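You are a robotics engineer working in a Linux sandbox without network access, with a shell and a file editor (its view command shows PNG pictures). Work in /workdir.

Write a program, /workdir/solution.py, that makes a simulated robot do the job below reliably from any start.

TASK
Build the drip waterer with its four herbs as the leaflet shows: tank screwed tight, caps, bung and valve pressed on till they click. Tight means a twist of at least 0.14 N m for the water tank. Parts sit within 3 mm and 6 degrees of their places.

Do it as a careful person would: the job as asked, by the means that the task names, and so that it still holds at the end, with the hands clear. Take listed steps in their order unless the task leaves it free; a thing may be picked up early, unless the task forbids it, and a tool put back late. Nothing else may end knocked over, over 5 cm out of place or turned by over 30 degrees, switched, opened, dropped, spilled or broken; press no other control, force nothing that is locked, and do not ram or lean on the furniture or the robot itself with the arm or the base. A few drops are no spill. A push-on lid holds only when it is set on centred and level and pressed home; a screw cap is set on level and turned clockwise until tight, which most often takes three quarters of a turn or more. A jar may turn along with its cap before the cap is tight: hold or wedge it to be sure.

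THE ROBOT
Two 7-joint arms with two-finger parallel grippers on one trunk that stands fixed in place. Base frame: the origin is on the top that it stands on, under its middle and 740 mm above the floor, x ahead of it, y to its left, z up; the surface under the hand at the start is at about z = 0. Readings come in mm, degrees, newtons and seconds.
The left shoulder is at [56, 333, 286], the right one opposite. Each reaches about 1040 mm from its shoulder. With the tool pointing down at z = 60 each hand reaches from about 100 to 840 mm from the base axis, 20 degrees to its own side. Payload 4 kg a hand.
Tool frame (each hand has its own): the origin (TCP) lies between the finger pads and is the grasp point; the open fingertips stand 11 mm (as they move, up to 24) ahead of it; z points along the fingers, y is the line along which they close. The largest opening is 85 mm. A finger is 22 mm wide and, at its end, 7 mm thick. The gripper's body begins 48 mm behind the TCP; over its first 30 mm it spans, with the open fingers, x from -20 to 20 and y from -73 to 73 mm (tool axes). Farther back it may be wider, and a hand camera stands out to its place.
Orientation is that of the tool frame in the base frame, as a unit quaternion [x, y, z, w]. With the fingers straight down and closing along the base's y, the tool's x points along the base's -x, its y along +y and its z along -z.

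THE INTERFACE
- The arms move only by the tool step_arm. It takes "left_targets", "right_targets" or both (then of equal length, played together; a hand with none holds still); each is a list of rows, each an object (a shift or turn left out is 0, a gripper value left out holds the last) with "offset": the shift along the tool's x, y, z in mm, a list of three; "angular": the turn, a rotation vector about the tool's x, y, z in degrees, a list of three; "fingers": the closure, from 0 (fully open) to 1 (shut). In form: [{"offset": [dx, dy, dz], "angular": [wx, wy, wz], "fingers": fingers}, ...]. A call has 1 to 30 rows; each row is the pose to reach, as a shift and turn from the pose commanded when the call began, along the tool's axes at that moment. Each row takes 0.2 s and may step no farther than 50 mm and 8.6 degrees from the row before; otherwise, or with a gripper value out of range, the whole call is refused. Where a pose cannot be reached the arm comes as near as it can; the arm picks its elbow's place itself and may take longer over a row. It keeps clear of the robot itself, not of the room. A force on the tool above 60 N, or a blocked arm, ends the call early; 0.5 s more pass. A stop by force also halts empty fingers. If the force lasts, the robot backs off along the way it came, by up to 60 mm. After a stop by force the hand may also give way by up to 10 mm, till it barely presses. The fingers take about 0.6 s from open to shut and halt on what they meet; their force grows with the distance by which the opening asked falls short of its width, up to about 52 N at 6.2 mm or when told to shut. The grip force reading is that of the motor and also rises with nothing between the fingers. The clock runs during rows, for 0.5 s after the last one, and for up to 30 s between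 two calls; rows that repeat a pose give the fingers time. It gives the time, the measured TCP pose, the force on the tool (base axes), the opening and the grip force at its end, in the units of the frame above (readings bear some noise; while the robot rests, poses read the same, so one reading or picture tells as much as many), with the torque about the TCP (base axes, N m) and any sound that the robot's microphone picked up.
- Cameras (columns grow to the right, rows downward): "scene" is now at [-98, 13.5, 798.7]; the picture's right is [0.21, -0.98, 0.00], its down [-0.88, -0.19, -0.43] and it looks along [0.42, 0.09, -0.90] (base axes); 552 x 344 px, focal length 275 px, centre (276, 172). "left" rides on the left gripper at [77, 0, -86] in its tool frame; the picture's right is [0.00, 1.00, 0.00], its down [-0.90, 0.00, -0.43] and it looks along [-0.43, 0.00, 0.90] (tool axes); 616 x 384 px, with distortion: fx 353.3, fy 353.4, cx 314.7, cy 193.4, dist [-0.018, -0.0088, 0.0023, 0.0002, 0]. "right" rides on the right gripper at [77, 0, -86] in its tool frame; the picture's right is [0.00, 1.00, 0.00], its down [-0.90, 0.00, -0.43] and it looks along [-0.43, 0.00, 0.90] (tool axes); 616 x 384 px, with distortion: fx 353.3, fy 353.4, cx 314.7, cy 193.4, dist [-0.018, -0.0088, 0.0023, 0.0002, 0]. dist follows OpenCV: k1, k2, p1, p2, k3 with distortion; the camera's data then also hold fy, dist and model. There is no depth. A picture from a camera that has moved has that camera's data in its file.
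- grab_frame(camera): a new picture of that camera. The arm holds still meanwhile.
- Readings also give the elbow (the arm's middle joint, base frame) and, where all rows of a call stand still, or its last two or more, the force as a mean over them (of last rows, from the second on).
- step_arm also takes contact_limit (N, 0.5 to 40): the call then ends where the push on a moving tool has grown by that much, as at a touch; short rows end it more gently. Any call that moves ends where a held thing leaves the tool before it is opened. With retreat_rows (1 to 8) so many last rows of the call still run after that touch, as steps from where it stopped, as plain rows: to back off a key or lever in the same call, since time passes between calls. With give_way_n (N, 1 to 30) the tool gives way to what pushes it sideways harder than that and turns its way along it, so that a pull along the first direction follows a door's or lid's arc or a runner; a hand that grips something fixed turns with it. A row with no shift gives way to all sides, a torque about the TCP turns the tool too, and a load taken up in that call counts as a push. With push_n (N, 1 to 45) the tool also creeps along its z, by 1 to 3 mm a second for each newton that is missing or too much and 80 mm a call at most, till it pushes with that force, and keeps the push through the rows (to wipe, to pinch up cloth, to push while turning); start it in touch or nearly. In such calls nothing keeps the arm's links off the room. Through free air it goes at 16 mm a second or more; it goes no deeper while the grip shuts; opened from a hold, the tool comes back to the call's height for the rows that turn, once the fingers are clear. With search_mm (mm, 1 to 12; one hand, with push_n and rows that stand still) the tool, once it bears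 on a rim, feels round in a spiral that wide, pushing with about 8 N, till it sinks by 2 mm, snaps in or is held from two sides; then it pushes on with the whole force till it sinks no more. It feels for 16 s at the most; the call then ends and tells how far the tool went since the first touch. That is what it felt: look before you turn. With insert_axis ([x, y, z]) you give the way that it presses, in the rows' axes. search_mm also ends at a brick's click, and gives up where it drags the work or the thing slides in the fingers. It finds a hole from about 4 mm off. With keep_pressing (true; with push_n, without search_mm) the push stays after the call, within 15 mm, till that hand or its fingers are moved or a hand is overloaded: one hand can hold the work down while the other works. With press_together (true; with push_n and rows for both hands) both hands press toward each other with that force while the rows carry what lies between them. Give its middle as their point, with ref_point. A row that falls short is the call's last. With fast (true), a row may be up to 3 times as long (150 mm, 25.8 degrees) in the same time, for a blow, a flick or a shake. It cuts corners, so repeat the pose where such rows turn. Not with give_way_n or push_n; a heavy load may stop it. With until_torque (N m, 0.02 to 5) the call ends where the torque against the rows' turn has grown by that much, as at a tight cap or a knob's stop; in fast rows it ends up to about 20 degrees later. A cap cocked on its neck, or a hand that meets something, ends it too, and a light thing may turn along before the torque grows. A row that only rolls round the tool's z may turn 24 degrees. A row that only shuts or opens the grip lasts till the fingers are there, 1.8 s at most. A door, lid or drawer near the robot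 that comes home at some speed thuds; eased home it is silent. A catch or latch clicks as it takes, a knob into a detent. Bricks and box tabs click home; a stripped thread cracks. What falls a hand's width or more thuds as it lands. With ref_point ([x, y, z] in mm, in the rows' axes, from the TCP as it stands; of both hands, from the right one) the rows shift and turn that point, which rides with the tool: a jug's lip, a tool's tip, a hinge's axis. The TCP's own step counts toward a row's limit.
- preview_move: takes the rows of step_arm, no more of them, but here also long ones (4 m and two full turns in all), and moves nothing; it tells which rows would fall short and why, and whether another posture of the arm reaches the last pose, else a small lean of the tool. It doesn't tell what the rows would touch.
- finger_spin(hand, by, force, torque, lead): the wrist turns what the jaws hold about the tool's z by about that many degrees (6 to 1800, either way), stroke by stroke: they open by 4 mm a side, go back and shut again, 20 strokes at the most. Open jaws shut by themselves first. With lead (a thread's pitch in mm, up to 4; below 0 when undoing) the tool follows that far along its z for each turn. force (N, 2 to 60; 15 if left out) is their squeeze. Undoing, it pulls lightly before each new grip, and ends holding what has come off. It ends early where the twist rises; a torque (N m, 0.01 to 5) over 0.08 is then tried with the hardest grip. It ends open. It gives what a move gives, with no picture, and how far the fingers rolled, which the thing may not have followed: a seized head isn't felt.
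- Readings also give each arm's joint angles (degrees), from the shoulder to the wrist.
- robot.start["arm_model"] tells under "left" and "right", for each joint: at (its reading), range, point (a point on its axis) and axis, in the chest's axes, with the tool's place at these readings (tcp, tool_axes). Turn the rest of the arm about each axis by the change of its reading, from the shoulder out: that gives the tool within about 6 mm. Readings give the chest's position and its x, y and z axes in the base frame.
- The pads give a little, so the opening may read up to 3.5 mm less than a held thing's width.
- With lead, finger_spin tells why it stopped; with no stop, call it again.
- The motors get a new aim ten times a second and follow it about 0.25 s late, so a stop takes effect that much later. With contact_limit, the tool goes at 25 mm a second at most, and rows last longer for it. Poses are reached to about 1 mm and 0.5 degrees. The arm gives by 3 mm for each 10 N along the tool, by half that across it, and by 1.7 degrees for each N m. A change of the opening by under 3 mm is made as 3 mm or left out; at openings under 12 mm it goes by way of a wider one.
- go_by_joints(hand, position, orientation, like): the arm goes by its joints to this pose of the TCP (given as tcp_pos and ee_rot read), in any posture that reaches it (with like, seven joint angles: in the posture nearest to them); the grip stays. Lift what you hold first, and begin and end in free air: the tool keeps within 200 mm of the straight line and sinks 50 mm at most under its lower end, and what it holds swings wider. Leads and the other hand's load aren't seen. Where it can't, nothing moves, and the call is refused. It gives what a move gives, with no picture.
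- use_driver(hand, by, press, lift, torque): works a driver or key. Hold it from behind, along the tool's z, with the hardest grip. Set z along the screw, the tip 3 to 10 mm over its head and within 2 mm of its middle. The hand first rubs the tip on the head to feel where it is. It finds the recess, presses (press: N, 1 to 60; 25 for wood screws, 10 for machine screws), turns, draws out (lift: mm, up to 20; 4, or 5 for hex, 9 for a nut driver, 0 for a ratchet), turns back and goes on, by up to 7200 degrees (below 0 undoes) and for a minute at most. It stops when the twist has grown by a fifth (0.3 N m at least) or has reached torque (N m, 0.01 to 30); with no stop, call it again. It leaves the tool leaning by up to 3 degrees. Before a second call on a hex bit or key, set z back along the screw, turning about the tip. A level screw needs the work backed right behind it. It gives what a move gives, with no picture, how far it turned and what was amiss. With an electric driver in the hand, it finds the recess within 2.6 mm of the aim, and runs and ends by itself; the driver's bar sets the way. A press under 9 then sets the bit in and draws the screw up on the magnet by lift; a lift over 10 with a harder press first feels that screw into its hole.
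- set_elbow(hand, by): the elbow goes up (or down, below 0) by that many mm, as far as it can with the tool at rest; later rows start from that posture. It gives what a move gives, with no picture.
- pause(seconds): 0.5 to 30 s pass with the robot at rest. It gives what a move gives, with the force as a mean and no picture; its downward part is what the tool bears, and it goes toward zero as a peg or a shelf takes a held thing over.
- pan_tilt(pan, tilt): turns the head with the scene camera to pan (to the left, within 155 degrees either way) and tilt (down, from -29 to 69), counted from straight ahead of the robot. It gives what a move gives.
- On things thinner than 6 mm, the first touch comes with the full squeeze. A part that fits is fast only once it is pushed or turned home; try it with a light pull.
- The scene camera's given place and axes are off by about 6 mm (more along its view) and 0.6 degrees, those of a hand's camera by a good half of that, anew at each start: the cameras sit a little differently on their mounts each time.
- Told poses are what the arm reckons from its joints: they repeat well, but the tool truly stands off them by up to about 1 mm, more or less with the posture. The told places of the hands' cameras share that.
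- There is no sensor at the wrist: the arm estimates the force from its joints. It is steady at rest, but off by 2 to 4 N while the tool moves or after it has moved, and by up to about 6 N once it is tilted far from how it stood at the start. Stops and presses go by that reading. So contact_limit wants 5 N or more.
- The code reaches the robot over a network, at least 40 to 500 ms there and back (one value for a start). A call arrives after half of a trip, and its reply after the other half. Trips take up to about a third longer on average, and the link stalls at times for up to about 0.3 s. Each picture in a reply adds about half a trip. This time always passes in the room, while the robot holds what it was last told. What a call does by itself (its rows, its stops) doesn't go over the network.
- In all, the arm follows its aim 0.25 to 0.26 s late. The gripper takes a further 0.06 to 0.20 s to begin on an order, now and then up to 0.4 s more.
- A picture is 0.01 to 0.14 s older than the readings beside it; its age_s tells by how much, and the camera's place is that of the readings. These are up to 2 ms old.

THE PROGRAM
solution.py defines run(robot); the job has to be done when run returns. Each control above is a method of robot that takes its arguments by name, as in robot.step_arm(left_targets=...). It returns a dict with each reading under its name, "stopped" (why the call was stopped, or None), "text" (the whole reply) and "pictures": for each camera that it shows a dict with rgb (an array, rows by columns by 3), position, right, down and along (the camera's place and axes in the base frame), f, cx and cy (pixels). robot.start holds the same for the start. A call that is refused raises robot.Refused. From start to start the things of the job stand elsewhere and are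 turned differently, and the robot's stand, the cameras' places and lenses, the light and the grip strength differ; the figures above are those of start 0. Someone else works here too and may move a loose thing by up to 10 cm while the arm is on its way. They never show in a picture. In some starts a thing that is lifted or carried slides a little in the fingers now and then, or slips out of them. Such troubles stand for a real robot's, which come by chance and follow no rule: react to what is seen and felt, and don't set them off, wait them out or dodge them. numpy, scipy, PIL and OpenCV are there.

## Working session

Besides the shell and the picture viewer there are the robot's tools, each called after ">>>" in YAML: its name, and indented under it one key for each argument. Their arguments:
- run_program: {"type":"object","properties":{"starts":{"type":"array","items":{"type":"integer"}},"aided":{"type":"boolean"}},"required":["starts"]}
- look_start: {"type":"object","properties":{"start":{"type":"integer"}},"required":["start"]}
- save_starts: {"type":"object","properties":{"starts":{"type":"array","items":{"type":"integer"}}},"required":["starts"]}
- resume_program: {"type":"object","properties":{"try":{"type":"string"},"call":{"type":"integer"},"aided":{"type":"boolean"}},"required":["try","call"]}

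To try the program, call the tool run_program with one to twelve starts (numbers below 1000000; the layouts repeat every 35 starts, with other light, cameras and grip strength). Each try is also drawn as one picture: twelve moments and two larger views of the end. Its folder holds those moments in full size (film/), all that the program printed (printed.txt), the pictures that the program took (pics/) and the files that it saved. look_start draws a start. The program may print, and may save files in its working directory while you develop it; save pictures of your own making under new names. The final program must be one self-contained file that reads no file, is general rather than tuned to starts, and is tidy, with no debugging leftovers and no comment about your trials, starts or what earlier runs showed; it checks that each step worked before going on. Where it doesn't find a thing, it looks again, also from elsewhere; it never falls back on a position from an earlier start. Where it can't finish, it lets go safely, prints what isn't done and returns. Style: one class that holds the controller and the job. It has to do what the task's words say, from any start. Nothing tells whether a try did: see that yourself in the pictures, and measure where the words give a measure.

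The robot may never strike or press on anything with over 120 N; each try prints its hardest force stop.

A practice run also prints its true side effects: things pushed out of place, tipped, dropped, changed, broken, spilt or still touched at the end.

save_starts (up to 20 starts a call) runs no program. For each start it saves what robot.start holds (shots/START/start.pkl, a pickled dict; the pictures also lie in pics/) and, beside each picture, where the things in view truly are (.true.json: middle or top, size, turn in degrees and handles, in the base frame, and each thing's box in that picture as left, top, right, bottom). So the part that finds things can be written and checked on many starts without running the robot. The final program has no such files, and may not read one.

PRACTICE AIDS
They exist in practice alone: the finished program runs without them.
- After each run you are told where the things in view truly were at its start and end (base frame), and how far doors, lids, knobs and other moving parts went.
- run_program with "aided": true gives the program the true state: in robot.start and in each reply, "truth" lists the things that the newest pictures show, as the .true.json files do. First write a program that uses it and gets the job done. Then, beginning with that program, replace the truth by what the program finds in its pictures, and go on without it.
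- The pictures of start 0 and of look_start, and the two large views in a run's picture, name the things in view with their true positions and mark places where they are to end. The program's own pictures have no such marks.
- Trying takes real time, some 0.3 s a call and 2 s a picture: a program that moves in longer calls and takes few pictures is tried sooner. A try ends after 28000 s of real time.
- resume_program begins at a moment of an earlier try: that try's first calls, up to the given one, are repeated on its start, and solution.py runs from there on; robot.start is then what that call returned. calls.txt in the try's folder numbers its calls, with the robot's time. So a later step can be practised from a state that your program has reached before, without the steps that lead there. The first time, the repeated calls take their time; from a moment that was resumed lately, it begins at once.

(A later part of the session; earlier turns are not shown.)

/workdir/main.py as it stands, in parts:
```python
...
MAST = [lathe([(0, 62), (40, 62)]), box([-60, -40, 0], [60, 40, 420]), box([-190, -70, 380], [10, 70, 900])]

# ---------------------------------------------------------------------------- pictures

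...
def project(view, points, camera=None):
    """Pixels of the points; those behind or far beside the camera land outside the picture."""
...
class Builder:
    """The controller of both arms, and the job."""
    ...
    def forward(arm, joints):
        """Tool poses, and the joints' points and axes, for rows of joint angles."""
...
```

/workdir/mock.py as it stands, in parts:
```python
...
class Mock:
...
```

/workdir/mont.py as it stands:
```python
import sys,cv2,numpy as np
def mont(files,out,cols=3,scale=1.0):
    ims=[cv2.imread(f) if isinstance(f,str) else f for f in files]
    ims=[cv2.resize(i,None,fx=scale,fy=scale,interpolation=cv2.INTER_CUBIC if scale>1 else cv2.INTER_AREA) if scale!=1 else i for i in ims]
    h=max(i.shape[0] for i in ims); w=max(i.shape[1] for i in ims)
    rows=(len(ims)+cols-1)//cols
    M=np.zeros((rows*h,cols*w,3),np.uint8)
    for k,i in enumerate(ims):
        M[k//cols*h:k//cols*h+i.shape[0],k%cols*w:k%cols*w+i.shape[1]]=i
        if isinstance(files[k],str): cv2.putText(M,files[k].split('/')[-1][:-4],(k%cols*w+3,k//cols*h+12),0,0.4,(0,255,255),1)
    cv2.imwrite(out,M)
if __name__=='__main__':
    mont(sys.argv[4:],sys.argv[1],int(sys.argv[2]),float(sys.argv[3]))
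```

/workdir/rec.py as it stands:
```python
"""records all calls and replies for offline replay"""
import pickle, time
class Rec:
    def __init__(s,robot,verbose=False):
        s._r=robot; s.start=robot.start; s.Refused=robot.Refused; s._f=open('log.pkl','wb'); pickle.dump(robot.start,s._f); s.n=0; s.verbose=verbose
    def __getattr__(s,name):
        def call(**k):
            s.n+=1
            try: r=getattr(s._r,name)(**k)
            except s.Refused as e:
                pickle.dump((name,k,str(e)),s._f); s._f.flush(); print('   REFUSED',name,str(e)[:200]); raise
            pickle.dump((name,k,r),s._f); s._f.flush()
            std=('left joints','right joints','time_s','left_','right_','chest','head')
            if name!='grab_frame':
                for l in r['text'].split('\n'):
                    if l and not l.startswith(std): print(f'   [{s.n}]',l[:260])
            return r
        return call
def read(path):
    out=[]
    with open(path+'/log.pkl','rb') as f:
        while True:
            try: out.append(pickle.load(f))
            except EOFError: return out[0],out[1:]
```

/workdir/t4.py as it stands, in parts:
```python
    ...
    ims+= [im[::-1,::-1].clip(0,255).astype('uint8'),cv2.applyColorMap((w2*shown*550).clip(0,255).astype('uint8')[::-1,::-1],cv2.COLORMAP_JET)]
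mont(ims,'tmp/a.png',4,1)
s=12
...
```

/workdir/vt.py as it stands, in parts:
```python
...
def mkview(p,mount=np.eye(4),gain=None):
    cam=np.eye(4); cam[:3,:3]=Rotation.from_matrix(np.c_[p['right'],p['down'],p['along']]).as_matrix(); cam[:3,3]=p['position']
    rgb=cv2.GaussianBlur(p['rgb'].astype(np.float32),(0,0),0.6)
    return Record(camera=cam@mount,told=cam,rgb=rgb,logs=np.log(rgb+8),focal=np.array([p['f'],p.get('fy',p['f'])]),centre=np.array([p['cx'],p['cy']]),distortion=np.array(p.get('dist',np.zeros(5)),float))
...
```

>>> run_program:
  starts: [0,3,8,19,29,32]

```text
start 0: the program crashed; ended at 81 s after 46 calls; force stops 0; side effects: none; picture: runs/012_start0/film.png
truly, at the start (base frame, mm): waterer base middle [243.0, 163.0, 22.0], turned -98.0 degrees; square post middle [462.0, -155.0, 79.0], turned -90.0 degrees; pipe cross middle [167.0, 487.0, 21.0], turned 109.0 degrees; potted herb middle [117.0, -36.0, 42.0], turned -41.0 degrees; dripper middle [312.0, -156.0, 6.0], turned 143.0 degrees; potted herb middle [65.0, -156.0, 42.0], turned -113.0 degrees; dripper middle [468.0, -231.0, 6.0], turned 121.0 degrees; potted herb middle [324.0, -9.0, 42.0], turned -53.0 degrees; dripper middle [219.0, -79.0, 6.0], turned 105.0 degrees; potted herb middle [353.0, -325.0, 42.0], turned -171.0 degrees; dripper middle [262.0, -277.0, 6.0], turned -58.0 degrees; tank strainer middle [533.0, 544.0, 16.0], turned 127.0 degrees; tank lid middle [574.0, 410.0, 15.0], turned 69.0 degrees; dripper cap middle [217.0, -212.0, 10.0], turned -57.0 degrees; dripper cap middle [442.0, 28.0, 10.0], turned 162.0 degrees; dripper cap middle [414.0, 219.0, 10.0], turned -141.0 degrees
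truly, at the end (base frame, mm): waterer base middle [243.0, 163.0, 22.0], turned -98.0 degrees; square post middle [462.0, -155.0, 79.0], turned -90.0 degrees; pipe cross middle [167.0, 487.0, 21.0], turned 109.0 degrees; potted herb middle [117.0, -36.0, 42.0], turned -41.0 degrees; dripper middle [312.0, -156.0, 6.0], turned 143.0 degrees; potted herb middle [65.0, -156.0, 42.0], turned -113.0 degrees; dripper middle [468.0, -231.0, 6.0], turned 121.0 degrees; potted herb middle [324.0, -9.0, 42.0], turned -53.0 degrees; dripper middle [219.0, -79.0, 6.0], turned 105.0 degrees; potted herb middle [353.0, -325.0, 42.0], turned -171.0 degrees; dripper middle [262.0, -277.0, 6.0], turned -58.0 degrees; tank strainer middle [533.0, 544.0, 16.0], turned 127.0 degrees; tank lid middle [574.0, 410.0, 15.0], turned 69.0 degrees; dripper cap middle [217.0, -212.0, 10.0], turned -57.0 degrees; dripper cap middle [442.0, 28.0, 10.0], turned 162.0 degrees; dripper cap middle [414.0, 219.0, 10.0], turned -141.0 degrees
[ 730. -430.]
   REFUSED go_by_joints it found no way there; nothing moved
   REFUSED go_by_joints it found no way there; nothing moved
   [46] the right wrist leant on something, up to 40 N
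   [46] stops so far: 1
   [46] stopped (right hand): the arm was blocked (hand on something outside); the commanded pose is now the measured one
Traceback (most recent call last):
  File "solution.py", line 9, in run
    for v in b.sweep(b.bay_cells(),(500,600)):
             ~~~~~~~^^^^^^^^^^^^^^^^^^^^^^^^^
  File "/workdir/main.py", line 794, in sweep
    view = self.look_at(target, distances)
  File "/workdir/main.py", line 785, in look_at
    if self.travel(arm, found.joints, found.cost) is not None:
       ~~~~~~~~~~~^^^^^^^^^^^^^^^^^^^^^^^^^^^^^^^
  File "/workdir/main.py", line 697, in travel
    self.swing(arm, joints)
    ~~~~~~~~~~^^^^^^^^^^^^^
  File "/workdir/main.py", line 684, in swing
    self.swing(arm, (start + goal) / 2, splits - 1)
    ~~~~~~~~~~^^^^^^^^^^^^^^^^^^^^^^^^^^^^^^^^^^^^^
  File "/workdir/main.py", line 682, in swing
    raise RuntimeError(f"a move was stopped: {reply['stopped']}")
RuntimeError: a move was stopped: stopped (right hand): the arm was blocked (hand on something outside); the commanded pose is now the measured one

start 3: the program ran to its end; ended at 53 s after 34 calls; force stops 0; side effects: none; picture: runs/012_start3/film.png
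truly, at the start (base frame, mm): waterer base middle [298.0, -338.0, 22.0], turned -89.0 degrees; square post middle [462.0, -655.0, 79.0], turned -90.0 degrees; pipe cross middle [91.0, -164.0, 21.0], turned 5.0 degrees; potted herb middle [54.0, -670.0, 42.0], turned -80.0 degrees; dripper middle [597.0, -579.0, 6.0], turned 13.0 degrees; potted herb middle [259.0, -664.0, 42.0], turned -23.0 degrees; dripper middle [448.0, -368.0, 6.0], turned -32.0 degrees; potted herb middle [257.0, -500.0, 42.0], turned -66.0 degrees; dripper middle [446.0, -263.0, 6.0], turned -156.0 degrees; potted herb middle [291.0, -793.0, 42.0], turned -131.0 degrees; dripper middle [203.0, -781.0, 6.0], turned -122.0 degrees; tank strainer middle [482.0, -41.0, 16.0], turned 123.0 degrees; tank lid middle [377.0, -106.0, 15.0], turned -77.0 degrees; dripper cap middle [441.0, -754.0, 10.0], turned -98.0 degrees; dripper cap middle [85.0, -579.0, 10.0], turned 59.0 degrees; dripper cap middle [305.0, -583.0, 10.0], turned 138.0 degrees
truly, at the end (base frame, mm): waterer base middle [298.0, -338.0, 22.0], turned -89.0 degrees; square post middle [462.0, -655.0, 79.0], turned -90.0 degrees; pipe cross middle [91.0, -164.0, 21.0], turned 5.0 degrees; potted herb middle [54.0, -670.0, 42.0], turned -80.0 degrees; dripper middle [597.0, -579.0, 6.0], turned 13.0 degrees; potted herb middle [259.0, -664.0, 42.0], turned -23.0 degrees; dripper middle [448.0, -368.0, 6.0], turned -32.0 degrees; potted herb middle [257.0, -500.0, 42.0], turned -66.0 degrees; potted herb middle [291.0, -793.0, 42.0], turned -131.0 degrees; dripper middle [203.0, -781.0, 6.0], turned -122.0 degrees; tank strainer middle [482.0, -41.0, 16.0], turned 123.0 degrees; tank lid middle [377.0, -106.0, 15.0], turned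 -77.0 degrees; dripper cap middle [441.0, -754.0, 10.0], turned -98.0 degrees; dripper cap middle [85.0, -579.0, 10.0], turned 59.0 degrees; dripper cap middle [305.0, -583.0, 10.0], turned 138.0 degrees; dripper cap middle [529.0, -600.0, 10.0], turned 0.0 degrees
[ 725. -910.]
14

start 8: the program ran to its end; ended at 53 s after 35 calls; force stops 0; side effects: none; picture: runs/012_start8/film.png
truly, at the start (base frame, mm): waterer base middle [296.0, -480.0, 22.0], turned -85.0 degrees; square post middle [462.0, -755.0, 79.0], turned -90.0 degrees; pipe cross middle [146.0, -159.0, 21.0], turned 82.0 degrees; potted herb middle [47.0, -640.0, 42.0], turned 102.0 degrees; dripper middle [613.0, -745.0, 6.0], turned 158.0 degrees; potted herb middle [78.0, -831.0, 42.0], turned -12.0 degrees; dripper middle [92.0, -498.0, 6.0], turned -169.0 degrees; potted herb middle [265.0, -778.0, 42.0], turned 107.0 degrees; dripper middle [542.0, -776.0, 6.0], turned 150.0 degrees; potted herb middle [297.0, -910.0, 42.0], turned -83.0 degrees; dripper middle [367.0, -760.0, 6.0], turned 151.0 degrees; tank strainer middle [351.0, -194.0, 16.0], turned 143.0 degrees; tank lid middle [229.0, -295.0, 15.0], turned -178.0 degrees; dripper cap middle [124.0, -602.0, 10.0], turned 165.0 degrees; dripper cap middle [145.0, -770.0, 10.0], turned -101.0 degrees; dripper cap middle [328.0, -654.0, 10.0], turned -66.0 degrees
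truly, at the end (base frame, mm): waterer base middle [296.0, -480.0, 22.0], turned -85.0 degrees; square post middle [462.0, -755.0, 79.0], turned -90.0 degrees; pipe cross middle [146.0, -159.0, 21.0], turned 82.0 degrees; potted herb middle [47.0, -640.0, 42.0], turned 102.0 degrees; potted herb middle [78.0, -831.0, 42.0], turned -12.0 degrees; dripper middle [92.0, -498.0, 6.0], turned -169.0 degrees; potted herb middle [265.0, -778.0, 42.0], turned 107.0 degrees; potted herb middle [297.0, -910.0, 42.0], turned -83.0 degrees; tank strainer middle [351.0, -194.0, 16.0], turned 143.0 degrees; tank lid middle [229.0, -295.0, 15.0], turned -178.0 degrees; dripper cap middle [124.0, -602.0, 10.0], turned 165.0 degrees; dripper cap middle [145.0, -770.0, 10.0], turned -101.0 degrees; dripper cap middle [328.0, -654.0, 10.0], turned -66.0 degrees; dripper cap middle [447.0, -379.0, 10.0], turned 79.0 degrees; water tank middle [524.0, -115.0, 30.0], turned -170.0 degrees; air valve middle [182.0, -647.0, 9.0], turned 147.0 degrees
[  725. -1035.]
14

start 19: the program ran to its end; ended at 91 s after 52 calls; force stops 0; side effects: none; picture: runs/012_start19/film.png
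truly, at the start (base frame, mm): waterer base middle [223.0, 142.0, 22.0], turned -90.0 degrees; square post middle [462.0, -155.0, 79.0], turned -90.0 degrees; pipe cross middle [305.0, 371.0, 21.0], turned -98.0 degrees; potted herb middle [410.0, -300.0, 42.0], turned 92.0 degrees; dripper middle [462.0, 205.0, 6.0], turned 179.0 degrees; potted herb middle [314.0, -113.0, 42.0], turned -120.0 degrees; dripper middle [130.0, -133.0, 6.0], turned 22.0 degrees; potted herb middle [279.0, -26.0, 42.0], turned -61.0 degrees; dripper middle [144.0, -73.0, 6.0], turned 104.0 degrees; potted herb middle [565.0, -118.0, 42.0], turned 101.0 degrees; dripper middle [580.0, -216.0, 6.0], turned -171.0 degrees; tank strainer middle [540.0, 443.0, 16.0], turned -53.0 degrees; tank lid middle [439.0, 294.0, 15.0], turned -112.0 degrees; dripper cap middle [82.0, -157.0, 10.0], turned 105.0 degrees; dripper cap middle [344.0, -319.0, 10.0], turned -70.0 degrees; dripper cap middle [446.0, 135.0, 10.0], turned -3.0 degrees
truly, at the end (base frame, mm): waterer base middle [223.0, 142.0, 22.0], turned -90.0 degrees; square post middle [462.0, -155.0, 79.0], turned -90.0 degrees; pipe cross middle [305.0, 371.0, 21.0], turned -98.0 degrees; potted herb middle [410.0, -300.0, 42.0], turned 92.0 degrees; dripper middle [462.0, 205.0, 6.0], turned 179.0 degrees; potted herb middle [314.0, -113.0, 42.0], turned -120.0 degrees; dripper middle [130.0, -133.0, 6.0], turned 22.0 degrees; potted herb middle [279.0, -26.0, 42.0], turned -61.0 degrees; dripper middle [144.0, -73.0, 6.0], turned 104.0 degrees; potted herb middle [565.0, -118.0, 42.0], turned 101.0 degrees; tank strainer middle [540.0, 443.0, 16.0], turned -53.0 degrees; tank lid middle [439.0, 294.0, 15.0], turned -112.0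 degrees; dripper cap middle [82.0, -157.0, 10.0], turned 105.0 degrees; dripper cap middle [344.0, -319.0, 10.0], turned -70.0 degrees; dripper cap middle [446.0, 135.0, 10.0], turned -3.0 degrees; dripper cap middle [298.0, -209.0, 10.0], turned 107.0 degrees
[ 720. -435.]
18

start 29: the program ran to its end; ended at 66 s after 36 calls; force stops 0; side effects: none; picture: runs/012_start29/film.png
truly, at the start (base frame, mm): waterer base middle [258.0, -189.0, 22.0], turned 1.0 degrees; square post middle [412.0, -505.0, 79.0], turned -90.0 degrees; pipe cross middle [168.0, 94.0, 21.0], turned -96.0 degrees; potted herb middle [177.0, -406.0, 42.0], turned 175.0 degrees; dripper middle [52.0, -193.0, 6.0], turned -7.0 degrees; potted herb middle [297.0, -379.0, 42.0], turned -173.0 degrees; dripper middle [236.0, -336.0, 6.0], turned -3.0 degrees; potted herb middle [476.0, -617.0, 42.0], turned -141.0 degrees; dripper middle [524.0, -506.0, 6.0], turned 157.0 degrees; potted herb middle [164.0, -662.0, 42.0], turned 132.0 degrees; dripper middle [234.0, -512.0, 6.0], turned 6.0 degrees; tank strainer middle [399.0, 82.0, 16.0], turned -121.0 degrees; tank lid middle [356.0, -17.0, 15.0], turned -86.0 degrees; dripper cap middle [-43.0, -263.0, 10.0], turned 61.0 degrees; dripper cap middle [29.0, -486.0, 10.0], turned 167.0 degrees; dripper cap middle [-4.0, -374.0, 10.0], turned 97.0 degrees
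truly, at the end (base frame, mm): waterer base middle [258.0, -189.0, 22.0], turned 1.0 degrees; square post middle [412.0, -505.0, 79.0], turned -90.0 degrees; pipe cross middle [168.0, 94.0, 21.0], turned -96.0 degrees; potted herb middle [177.0, -406.0, 42.0], turned 175.0 degrees; dripper middle [52.0, -193.0, 6.0], turned -7.0 degrees; potted herb middle [297.0, -379.0, 42.0], turned -173.0 degrees; dripper middle [236.0, -336.0, 6.0], turned -3.0 degrees; potted herb middle [476.0, -617.0, 42.0], turned -141.0 degrees; dripper middle [524.0, -506.0, 6.0], turned 157.0 degrees; potted herb middle [164.0, -662.0, 42.0], turned 132.0 degrees; dripper middle [234.0, -512.0, 6.0], turned 6.0 degrees; tank strainer middle [399.0, 82.0, 16.0], turned -121.0 degrees; tank lid middle [356.0, -17.0, 15.0], turned -86.0 degrees; dripper cap middle [-43.0, -263.0, 10.0], turned 61.0 degrees; dripper cap middle [29.0, -486.0, 10.0], turned 167.0 degrees; dripper cap middle [-4.0, -374.0, 10.0], turned 97.0 degrees
[ 675. -790.]
14

start 32: the program ran to its end; ended at 68 s after 39 calls; force stops 0; side effects: none; picture: runs/012_start32/film.png
truly, at the start (base frame, mm): waterer base middle [203.0, 76.0, 22.0], turned 85.0 degrees; square post middle [462.0, -205.0, 79.0], turned -90.0 degrees; pipe cross middle [319.0, 277.0, 21.0], turned 2.0 degrees; potted herb middle [382.0, 76.0, 42.0], turned -27.0 degrees; dripper middle [345.0, -338.0, 6.0], turned -137.0 degrees; potted herb middle [45.0, -177.0, 42.0], turned -97.0 degrees; dripper middle [219.0, -99.0, 6.0], turned -94.0 degrees; potted herb middle [295.0, -102.0, 42.0], turned 5.0 degrees; dripper middle [460.0, 27.0, 6.0], turned -142.0 degrees; potted herb middle [249.0, -228.0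, 42.0], turned 91.0 degrees; dripper middle [463.0, -36.0, 6.0], turned 90.0 degrees; tank strainer middle [453.0, 262.0, 16.0], turned -78.0 degrees; tank lid middle [388.0, 456.0, 15.0], turned -37.0 degrees; dripper cap middle [125.0, -255.0, 10.0], turned 62.0 degrees; dripper cap middle [305.0, -242.0, 10.0], turned -91.0 degrees; dripper cap middle [366.0, -241.0, 10.0], turned -88.0 degrees
truly, at the end (base frame, mm): waterer base middle [203.0, 76.0, 22.0], turned 85.0 degrees; square post middle [462.0, -205.0, 79.0], turned -90.0 degrees; pipe cross middle [319.0, 277.0, 21.0], turned 2.0 degrees; potted herb middle [382.0, 76.0, 42.0], turned -27.0 degrees; dripper middle [345.0, -338.0, 6.0], turned -137.0 degrees; potted herb middle [45.0, -177.0, 42.0], turned -97.0 degrees; dripper middle [219.0, -99.0, 6.0], turned -94.0 degrees; potted herb middle [295.0, -102.0, 42.0], turned 5.0 degrees; dripper middle [460.0, 27.0, 6.0], turned -142.0 degrees; potted herb middle [249.0, -228.0, 42.0], turned 91.0 degrees; dripper middle [463.0, -36.0, 6.0], turned 90.0 degrees; tank strainer middle [453.0, 262.0, 16.0], turned -78.0 degrees; tank lid middle [388.0, 456.0, 15.0], turned -37.0 degrees; dripper cap middle [125.0, -255.0, 10.0], turned 62.0 degrees; dripper cap middle [305.0, -242.0, 10.0], turned -91.0 degrees; dripper cap middle [366.0, -241.0, 10.0], turned -88.0 degrees
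[ 745. -480.]
15
```

```bash
cd /workdir; ls runs
```

```text
003_start1
004_start0
005_start0
006_start8
007_start2
008_start0
009_start2
010_start2
011_start2
012_start0
012_start19
012_start29
012_start3
012_start32
012_start8
```

```bash
cd /workdir && cat > t5.py <<'E'
from mock import *
import rec,sys,glob
np.set_printoptions(precision=0,suppress=True,linewidth=200)
for d in sys.argv[1:]:
    st,L=rec.read(d); R=dict(st); m=Mock(0); m.start=st; b=Builder(m)
    for n,(name,k,r) in enumerate(L):
        if name=='go_by_joints':
            h=k['hand']; q0=np.array(R[h+'_joint angles']); q=np.array(k['like']); arm=b.arms[h]
            T=b.forward(arm,np.linspace(q0,q,11))[0][:,:3,3]; bul=np.linalg.norm(T-np.linspace(T[0],T[-1],11),axis=1).max()
            if isinstance(r,str): print(d[-8:],n+1,h,'REFUSED',q0,q,T[0],T[-1],round(bul)); continue
            dt=r['time_s']-R['time_s']; err=np.abs(np.array(r[h+'_joint angles'])-q).max()
            if err>3 or len(sys.argv)==2: print(d[-8:],n+1,h,q0,q,np.array(r[h+'_joint angles']),'dt',round(dt,1),'exp',round(np.abs(q-q0).max()/20+.5,1),T[-1],np.array(r[h+'_tcp_pos']),round(bul))
        if not isinstance(r,str): R.update(r)
E
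python3 t5.py runs/012_start0 | tail -12; echo; python3 t5.py runs/012_start{3,8,19,29,32}
```

```text
2_start0 28 right [-129.  -47.  -41.   21.   46.  105.  122.] [-139.  -53.  -35.   15.   54.  107.  129.] [-140.  -52.  -34.   14.   53.  108.  130.] dt 1.3 exp 1.0 [226. -90. 893.] [227. -90. 894.] 8
2_start0 29 right [-140.  -52.  -34.   14.   53.  108.  130.] [-132.  -47.   -4.   63.   28.  102.   93.] [-133.  -47.   -4.   63.   27.  102.   94.] dt 2.9 exp 3.0 [ -39. -272.  745.] [ -39. -272.  745.] 47
2_start0 30 right [-133.  -47.   -4.   63.   27.  102.   94.] [-125.  -42.   25.  112.    2.   97.   56.] [-127.  -41.   25.  112.    2.   97.   58.] dt 3.0 exp 3.0 [ -40. -352.  395.] [ -40. -352.  394.] 55
2_start0 32 right [-127.  -41.   25.  112.    2.   97.   58.] [-154.  -37.   22.  112.    9.  100.  -52.] [-151.  -37.   22.  112.    9.  100.  -54.] dt 6.8 exp 6.0 [ -35. -274.  387.] [ -36. -274.  387.] 6
2_start0 34 left [ 69. -35.  -5. 114. -18.  92.  60.] [ 45. -10.  22.  96. -23.  88.  65.] [ 44.  -9.  21.  96. -23.  89.  66.] dt 2.5 exp 1.8 [264. 114. 440.] [264. 114. 440.] 44
2_start0 35 left [ 44.  -9.  21.  96. -23.  89.  66.] [ 22.  16.  48.  79. -28.  84.  71.] [ 20.  16.  46.  79. -28.  84.  70.] dt 2.0 exp 1.9 [526. 354. 395.] [527. 355. 395.] 45
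2_start0 37 left [ 20.  16.  46.  79. -28.  84.  70.] [ 54.  17.  45.  76. -38.  65.  39.] [ 53.  17.  44.  76. -38.  65.  38.] dt 2.9 exp 2.2 [563.  18. 449.] [563.  17. 449.] 32
2_start0 39 left [ 53.  17.  44.  76. -38.  65.  38.] [ 58. -12.   0. 104. -17.  85.  78.] [ 58. -12.  -0. 104. -17.  85.  78.] dt 3.3 exp 2.7 [114.  74. 395.] [113.  74. 395.] 62
2_start0 41 left [ 58. -12.  -0. 104. -17.  85.  78.] [ 29. -13.  37.  99.  -1.  88.  76.] [ 28. -13.  37.  99.  -1.  88.  76.] dt 3.0 exp 2.4 [324. 372. 400.] [324. 372. 400.] 67
2_start0 42 left [ 28. -13.  37.  99.  -1.  88.  76.] [ -0. -13.  74.  94.  15.  90.  74.] [  1. -13.  75.  94.  15.  91.  74.] dt 2.7 exp 2.3 [ 50. 640. 387.] [ 50. 640. 388.] 69
2_start0 44 left [  1. -13.  75.  94.  15.  91.  74.] [  7. -14.  56.  99.  -6.  90.  93.] [  8. -14.  56.  99.  -6.  90.  93.] dt 2.3 exp 1.6 [246. 514. 395.] [246. 514. 395.] 20
2_start0 46 right [-151.  -38.   22.  112.    9.  100.  -54.] [-153.  -51.    8.   72.   29.  104. -109.] [-134.  -30.    2.  112.    4.  104.  -33.] dt 3.2 exp 3.3 [ -19. -162.  668.] [  -4. -364.  386.] 43

2_start3 9 right [ -25.   17.   45.   77.    4.   97. -110.] [ 42.   0.   0.  93.  12.  74. -44.] [ 33.   0.  -8.  93.  12.  74. -44.] dt 4.7 exp 3.8 [ 387. -120.  395.] [ 387. -120.  395.] 143
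2_start3 19 right [ 17. -24.  49. 104.   1.  88.  75.] [-27.   9.  75.  88.  -6.  89. 102.] [-30.   8.  71.  88.  -5.  89. 101.] dt 3.2 exp 2.7 [  45. -680.  387.] [  46. -680.  387.] 45
2_start3 33 left [ 44.  29. -30.  58.   8.  80.  21.] [ 58.   0.   0.  83. -26.  91.  27.] [ 53.   1.  -6.  83. -26.  91.  27.] dt 2.9 exp 2.2 [124. -32. 465.] [124. -32. 465.] 7
2_start8 15 left [ 71.  27.  -2.  58. -14.  87.  62.] [ 50.  27.  31.  60. -30.  89.  66.] [ 48.  27.  27.  60. -28.  89.  65.] dt 2.6 exp 2.2 [475. -37. 395.] [475. -37. 395.] 32
2_start8 24 right [-52.  12.  13.  65.   0.  74. -17.] [-50.  13.   0.  77.   2.  53.   5.] [-46.  13.   4.  77.   0.  53.   6.] dt 1.8 exp 1.6 [ 438. -787.  449.] [ 438. -787.  449.] 7
2_start8 28 left [ 64.  31.  -2.  66. -34.  86.  70.] [ 44.  24.  34.  65. -22.  79.  32.] [ 42.  24.  31.  65. -21.  79.  31.] dt 3.7 exp 2.4 [561.  69. 395.] [561.  68. 395.] 69
2_start8 30 left [ 42.  24.  31.  65. -21.  79.  31.] [ 63.   7.   0.  84. -35.  74.  78.] [ 59.   7.  -5.  84. -34.  73.  78.] dt 3.4 exp 2.8 [ 112. -147.  449.] [ 111. -147.  449.] 64
2_start8 34 left [ 59.   7.  -5.  84. -34.  73.  78.] [ 57.  -4.   0.  97. -17.  84.  80.] [ 53.  -4.  -3.  97. -18.  84.  80.] dt 1.8 exp 1.3 [149.  29. 395.] [149.  29. 395.] 5
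_start19 7 right [ 24.  24. -18.  64.   7.  93. 140.] [-37. -16. -29. 104. -25.  93.  99.] [-33. -16. -26. 104. -24.  92.  97.] dt 3.5 exp 3.5 [ 270. -213.  395.] [ 270. -212.  395.] 61
_start19 14 left [ 54. -29. -27.  98.   4. 106. -97.] [  64.  -32.  -40.  105.   -3.  103. -100.] [ 60. -34. -41. 105.  -4. 103. -96.] dt 1.4 exp 1.2 [-18. 235. 395.] [-18. 235. 395.] 7
_start19 16 right [-33. -16. -26. 104. -24.  92.  97.] [-68.  -8. -60.  79.  -8.  96.  98.] [-63.  -6. -57.  78.  -6.  95.  96.] dt 2.5 exp 2.3 [ 384. -304.  479.] [ 385. -304.  479.] 8
_start19 27 left [ -9. -11.  14.  96.  11.  76. -45.] [ 17.   5.   0.  82.  -8.  61. -18.] [ 13.   5.  -5.  82.  -7.  61. -19.] dt 2.9 exp 1.9 [539. 140. 457.] [539. 141. 457.] 51
_start19 35 right [-115.  -54.  -47.  115.   -9.   98.   36.] [-110.  -84.  -38.   73.   -6.  107.   13.] [-97. -55. -90.  73.  27. 114. -32.] dt 4.6 exp 2.6 [ 315. -233.  516.] [ 315. -233.  516.] 53
_start19 36 right [-97. -55. -90.  73.  27. 114. -32.] [-128.  -51.  -35.   93.   15.  106.    5.] [-123.  -53.  -35.   94.   16.  105.    2.] dt 3.2 exp 3.3 [  79. -396.  528.] [  85. -390.  531.] 61
_start19 37 right [-123.  -53.  -35.   94.   16.  105.    2.] [-160.  -47.   21.  113.    3.   98.   42.] [-155.  -48.   20.  113.    5.   98.   37.] dt 3.3 exp 3.3 [ -16. -291.  395.] [ -16. -292.  395.] 42
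_start19 41 right [-155.  -48.   20.  113.    5.   98.   37.] [-146.  -42.   26.  112.   -0.  102.   76.] [-140.  -44.   26.  112.    1.  102.   70.] dt 2.7 exp 2.5 [ -10. -317.  395.] [ -10. -318.  395.] 1
_start19 43 left [ -5. -13. -43. 100. -11.  72.   8.] [-44. -15.   0. 105. -12.  77.  46.] [-41. -15.   3. 105. -12.  77.  45.] dt 3.2 exp 2.7 [302. 475. 395.] [303. 475. 395.] 76
_start19 50 left [-41.  -9. -65. 110. -32. 100. 113.] [-74.  -4. -32. 101. -24.  96. 110.] [-68.  -4. -27. 101. -24.  96. 109.] dt 2.8 exp 2.1 [305. 370. 385.] [305. 370. 386.] 58
_start19 51 left [-68.  -4. -27. 101. -24.  96. 109.] [-107.    1.    0.   92.  -17.   92.  107.] [-95.   0.  12.  93. -17.  92. 107.] dt 2.4 exp 2.4 [ 62. 635. 395.] [ 62. 636. 395.] 64
_start29 9 left [ 37.  52.  -9.  11.   8. 117. 141.] [ 62.  16.  48.  79. -29.  86.  76.] [ 59.  15.  44.  79. -27.  85.  74.] dt 5.0 exp 3.9 [425.  48. 395.] [425.  48. 395.] 34
_start29 23 left [ 63. -14.  50. 100.   2.  74.  32.] [ 44.  21.  38.  71. -23.  79.  38.] [ 42.  20.  35.  71. -22.  78.  37.] dt 3.1 exp 2.3 [551. 114. 395.] [551. 113. 395.] 28
_start29 25 right [  2.  17.  46.  77.   1.  79. -49.] [ 47. -16.  30. 104.  -8.  75.   4.] [ 44. -16.  28. 104.  -9.  75.   6.] dt 4.2 exp 3.1 [ 334. -211.  403.] [ 334. -212.  403.] 68
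_start32 7 left [ -1.  16. -34.  78.   9.  89. 147.] [ 15.  -1.   0.  94. -15.  96. 120.] [  7.  -1.  -7.  94. -15.  96. 120.] dt 2.6 exp 2.2 [289. 184. 395.] [288. 184. 395.] 9
_start32 16 left [-26.   1. -10.  89.  -5.  81.  86.] [-56. -19.  26. 107.  -6. 101. 124.] [-53. -20.  28. 107.  -6. 101. 122.] dt 2.7 exp 2.4 [101. 464. 395.] [101. 463. 395.] 68
_start32 18 left [-53. -20.  28. 107.  -6. 101. 122.] [-14.  17.   0.  71. -36.  91. 105.] [-17.  17.  -3.  71. -35.  91. 104.] dt 3.7 exp 2.4 [532. 262. 451.] [531. 263. 451.] 107
_start32 20 right [ -4. -14.   1. 104. -11. 102. 139.] [ 30.  -3.   0. 110. -27.  95. 106.] [ 24.  -2.  -5. 110. -27.  96. 106.] dt 2.8 exp 2.2 [ 142. -124.  360.] [ 142. -124.  359.] 19
_start32 22 right [ 24.  -2.  -5. 110. -27.  96. 106.] [-81. -10. -63. 112.  11.  92. -23.] [-76.  -9. -61. 112.  11.  93. -25.] dt 8.4 exp 7.0 [ 192. -416.  332.] [ 191. -416.  331.] 46
_start32 29 left [ -8.  17.  44.  76. -25.  80.  51.] [ 29.  12.  22.  81. -30.  76.  63.] [ 27.  12.  19.  81. -29.  75.  62.] dt 3.4 exp 2.3 [501. 107. 413.] [502. 108. 413.] 64
_start32 30 left [ 27.  12.  19.  81. -29.  75.  62.] [ 66.   7.   0.  85. -34.  72.  76.] [ 62.   7.  -5.  84. -33.  72.  75.] dt 2.7 exp 2.5 [  92. -152.  449.] [  92. -151.  449.] 65
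```

View /workdir/runs/012_start0/film.png

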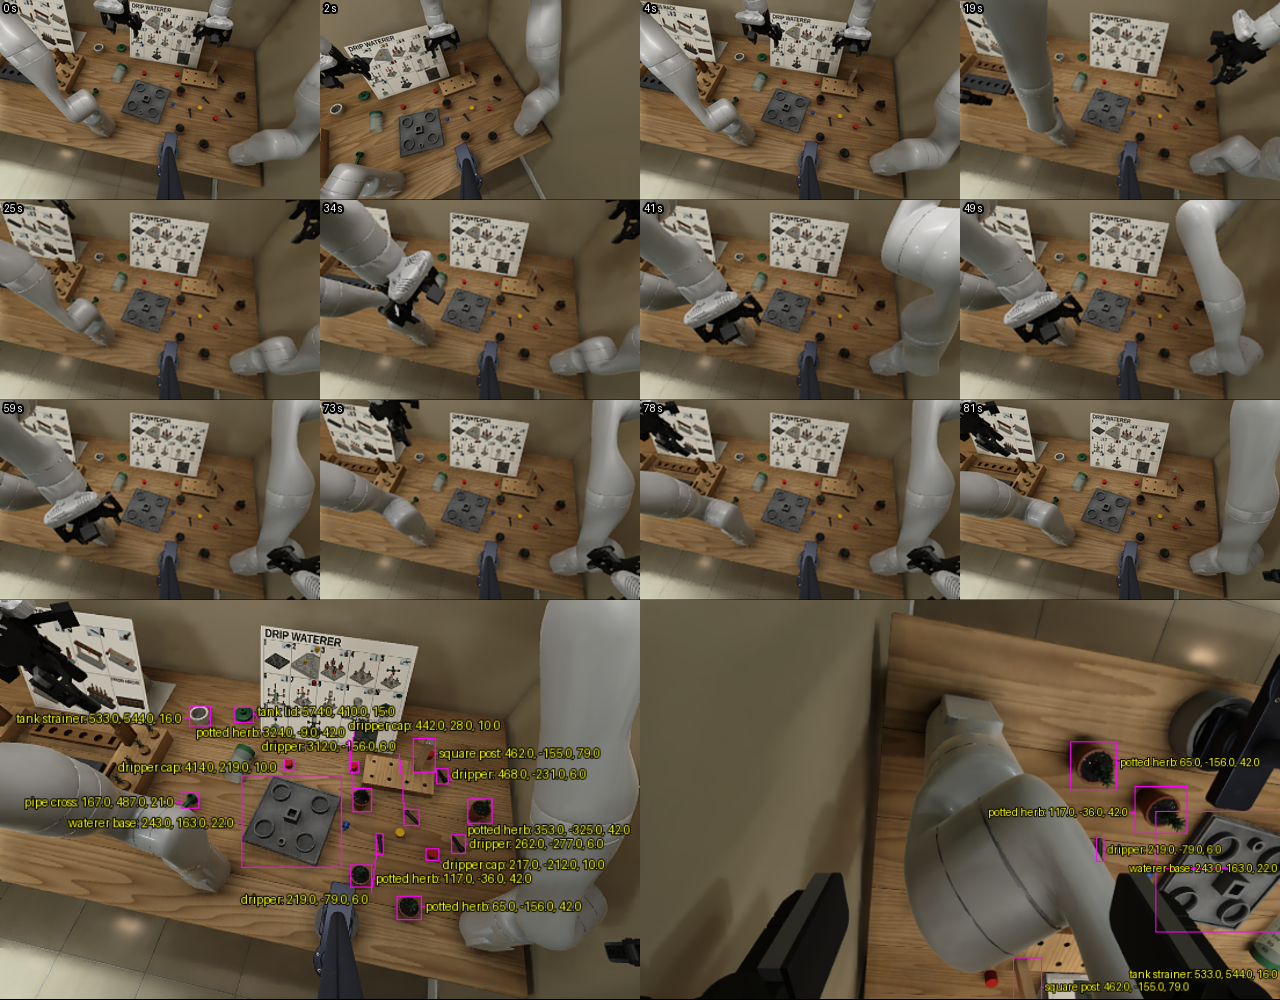

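```bash
cd /workdir && python3 t5.py runs/012_start0 | grep -B1 -A2 REFUSED; cat > t6.py <<'E'
from vt import *
import rec,sys
ims=[]
for d in sys.argv[1:]:
    st,L=rec.read(d)
    for n,(name,k,r) in enumerate(L):
        if name=='grab_frame' and k['camera']!='scene':
            p=r['pictures'][k['camera']]; v=mkview(p); im=np.ascontiguousarray(p['rgb'][...,::-1]); im=(255*(im/255.)**0.7).astype('uint8')
            for piece in MAST:
                u=project(v,piece.points); cv2.polylines(im,[cv2.convexHull(u.astype(np.int32))],True,(255,255,0))
            cv2.putText(im,f"{n+1} {np.round(p['position'])}",(3,14),0,0.5,(0,255,255)); ims.append(im)
mont(ims[:20],'tmp/a.png',4,0.75)
E
python3 t6.py runs/012_start29 runs/012_start32
```

```text
2_start0 23 right [-64.  -6. -78.  57. -25.  95.  72.] [-101.  -30.  -56.   36.   15.  101.  100.] [-101.  -29.  -58.   36.   16.  101.  100.] dt 3.1 exp 2.5 [ 328. -394.  814.] [ 328. -393.  814.] 98
2_start0 24 right REFUSED [-101.  -29.  -58.   36.   16.  101.  100.] [-139.  -53.  -35.   15.   54.  107.  129.] [ 328. -393.  814.] [226. -90. 893.] 114
2_start0 25 right [-101.  -29.  -58.   36.   16.  101.  100.] [-120.  -41.  -46.   26.   35.  104.  115.] [-119.  -41.  -47.   26.   37.  104.  114.] dt 2.0 exp 1.5 [ 202. -305.  910.] [ 201. -305.  910.] 29
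2_start0 26 right REFUSED [-119.  -41.  -47.   26.   37.  104.  114.] [-139.  -53.  -35.   15.   54.  107.  129.] [ 201. -306.  910.] [226. -90. 893.] 32
2_start0 27 right [-119.  -41.  -47.   26.   37.  104.  114.] [-129.  -47.  -41.   21.   46.  106.  122.] [-129.  -47.  -41.   21.   46.  105.  122.] dt 1.4 exp 1.0 [ 188. -202.  920.] [ 187. -202.  920.] 8
2_start0 28 right [-129.  -47.  -41.   21.   46.  105.  122.] [-139.  -53.  -35.   15.   54.  107.  129.] [-140.  -52.  -34.   14.   53.  108.  130.] dt 1.3 exp 1.0 [226. -90. 893.] [227. -90. 894.] 8
```

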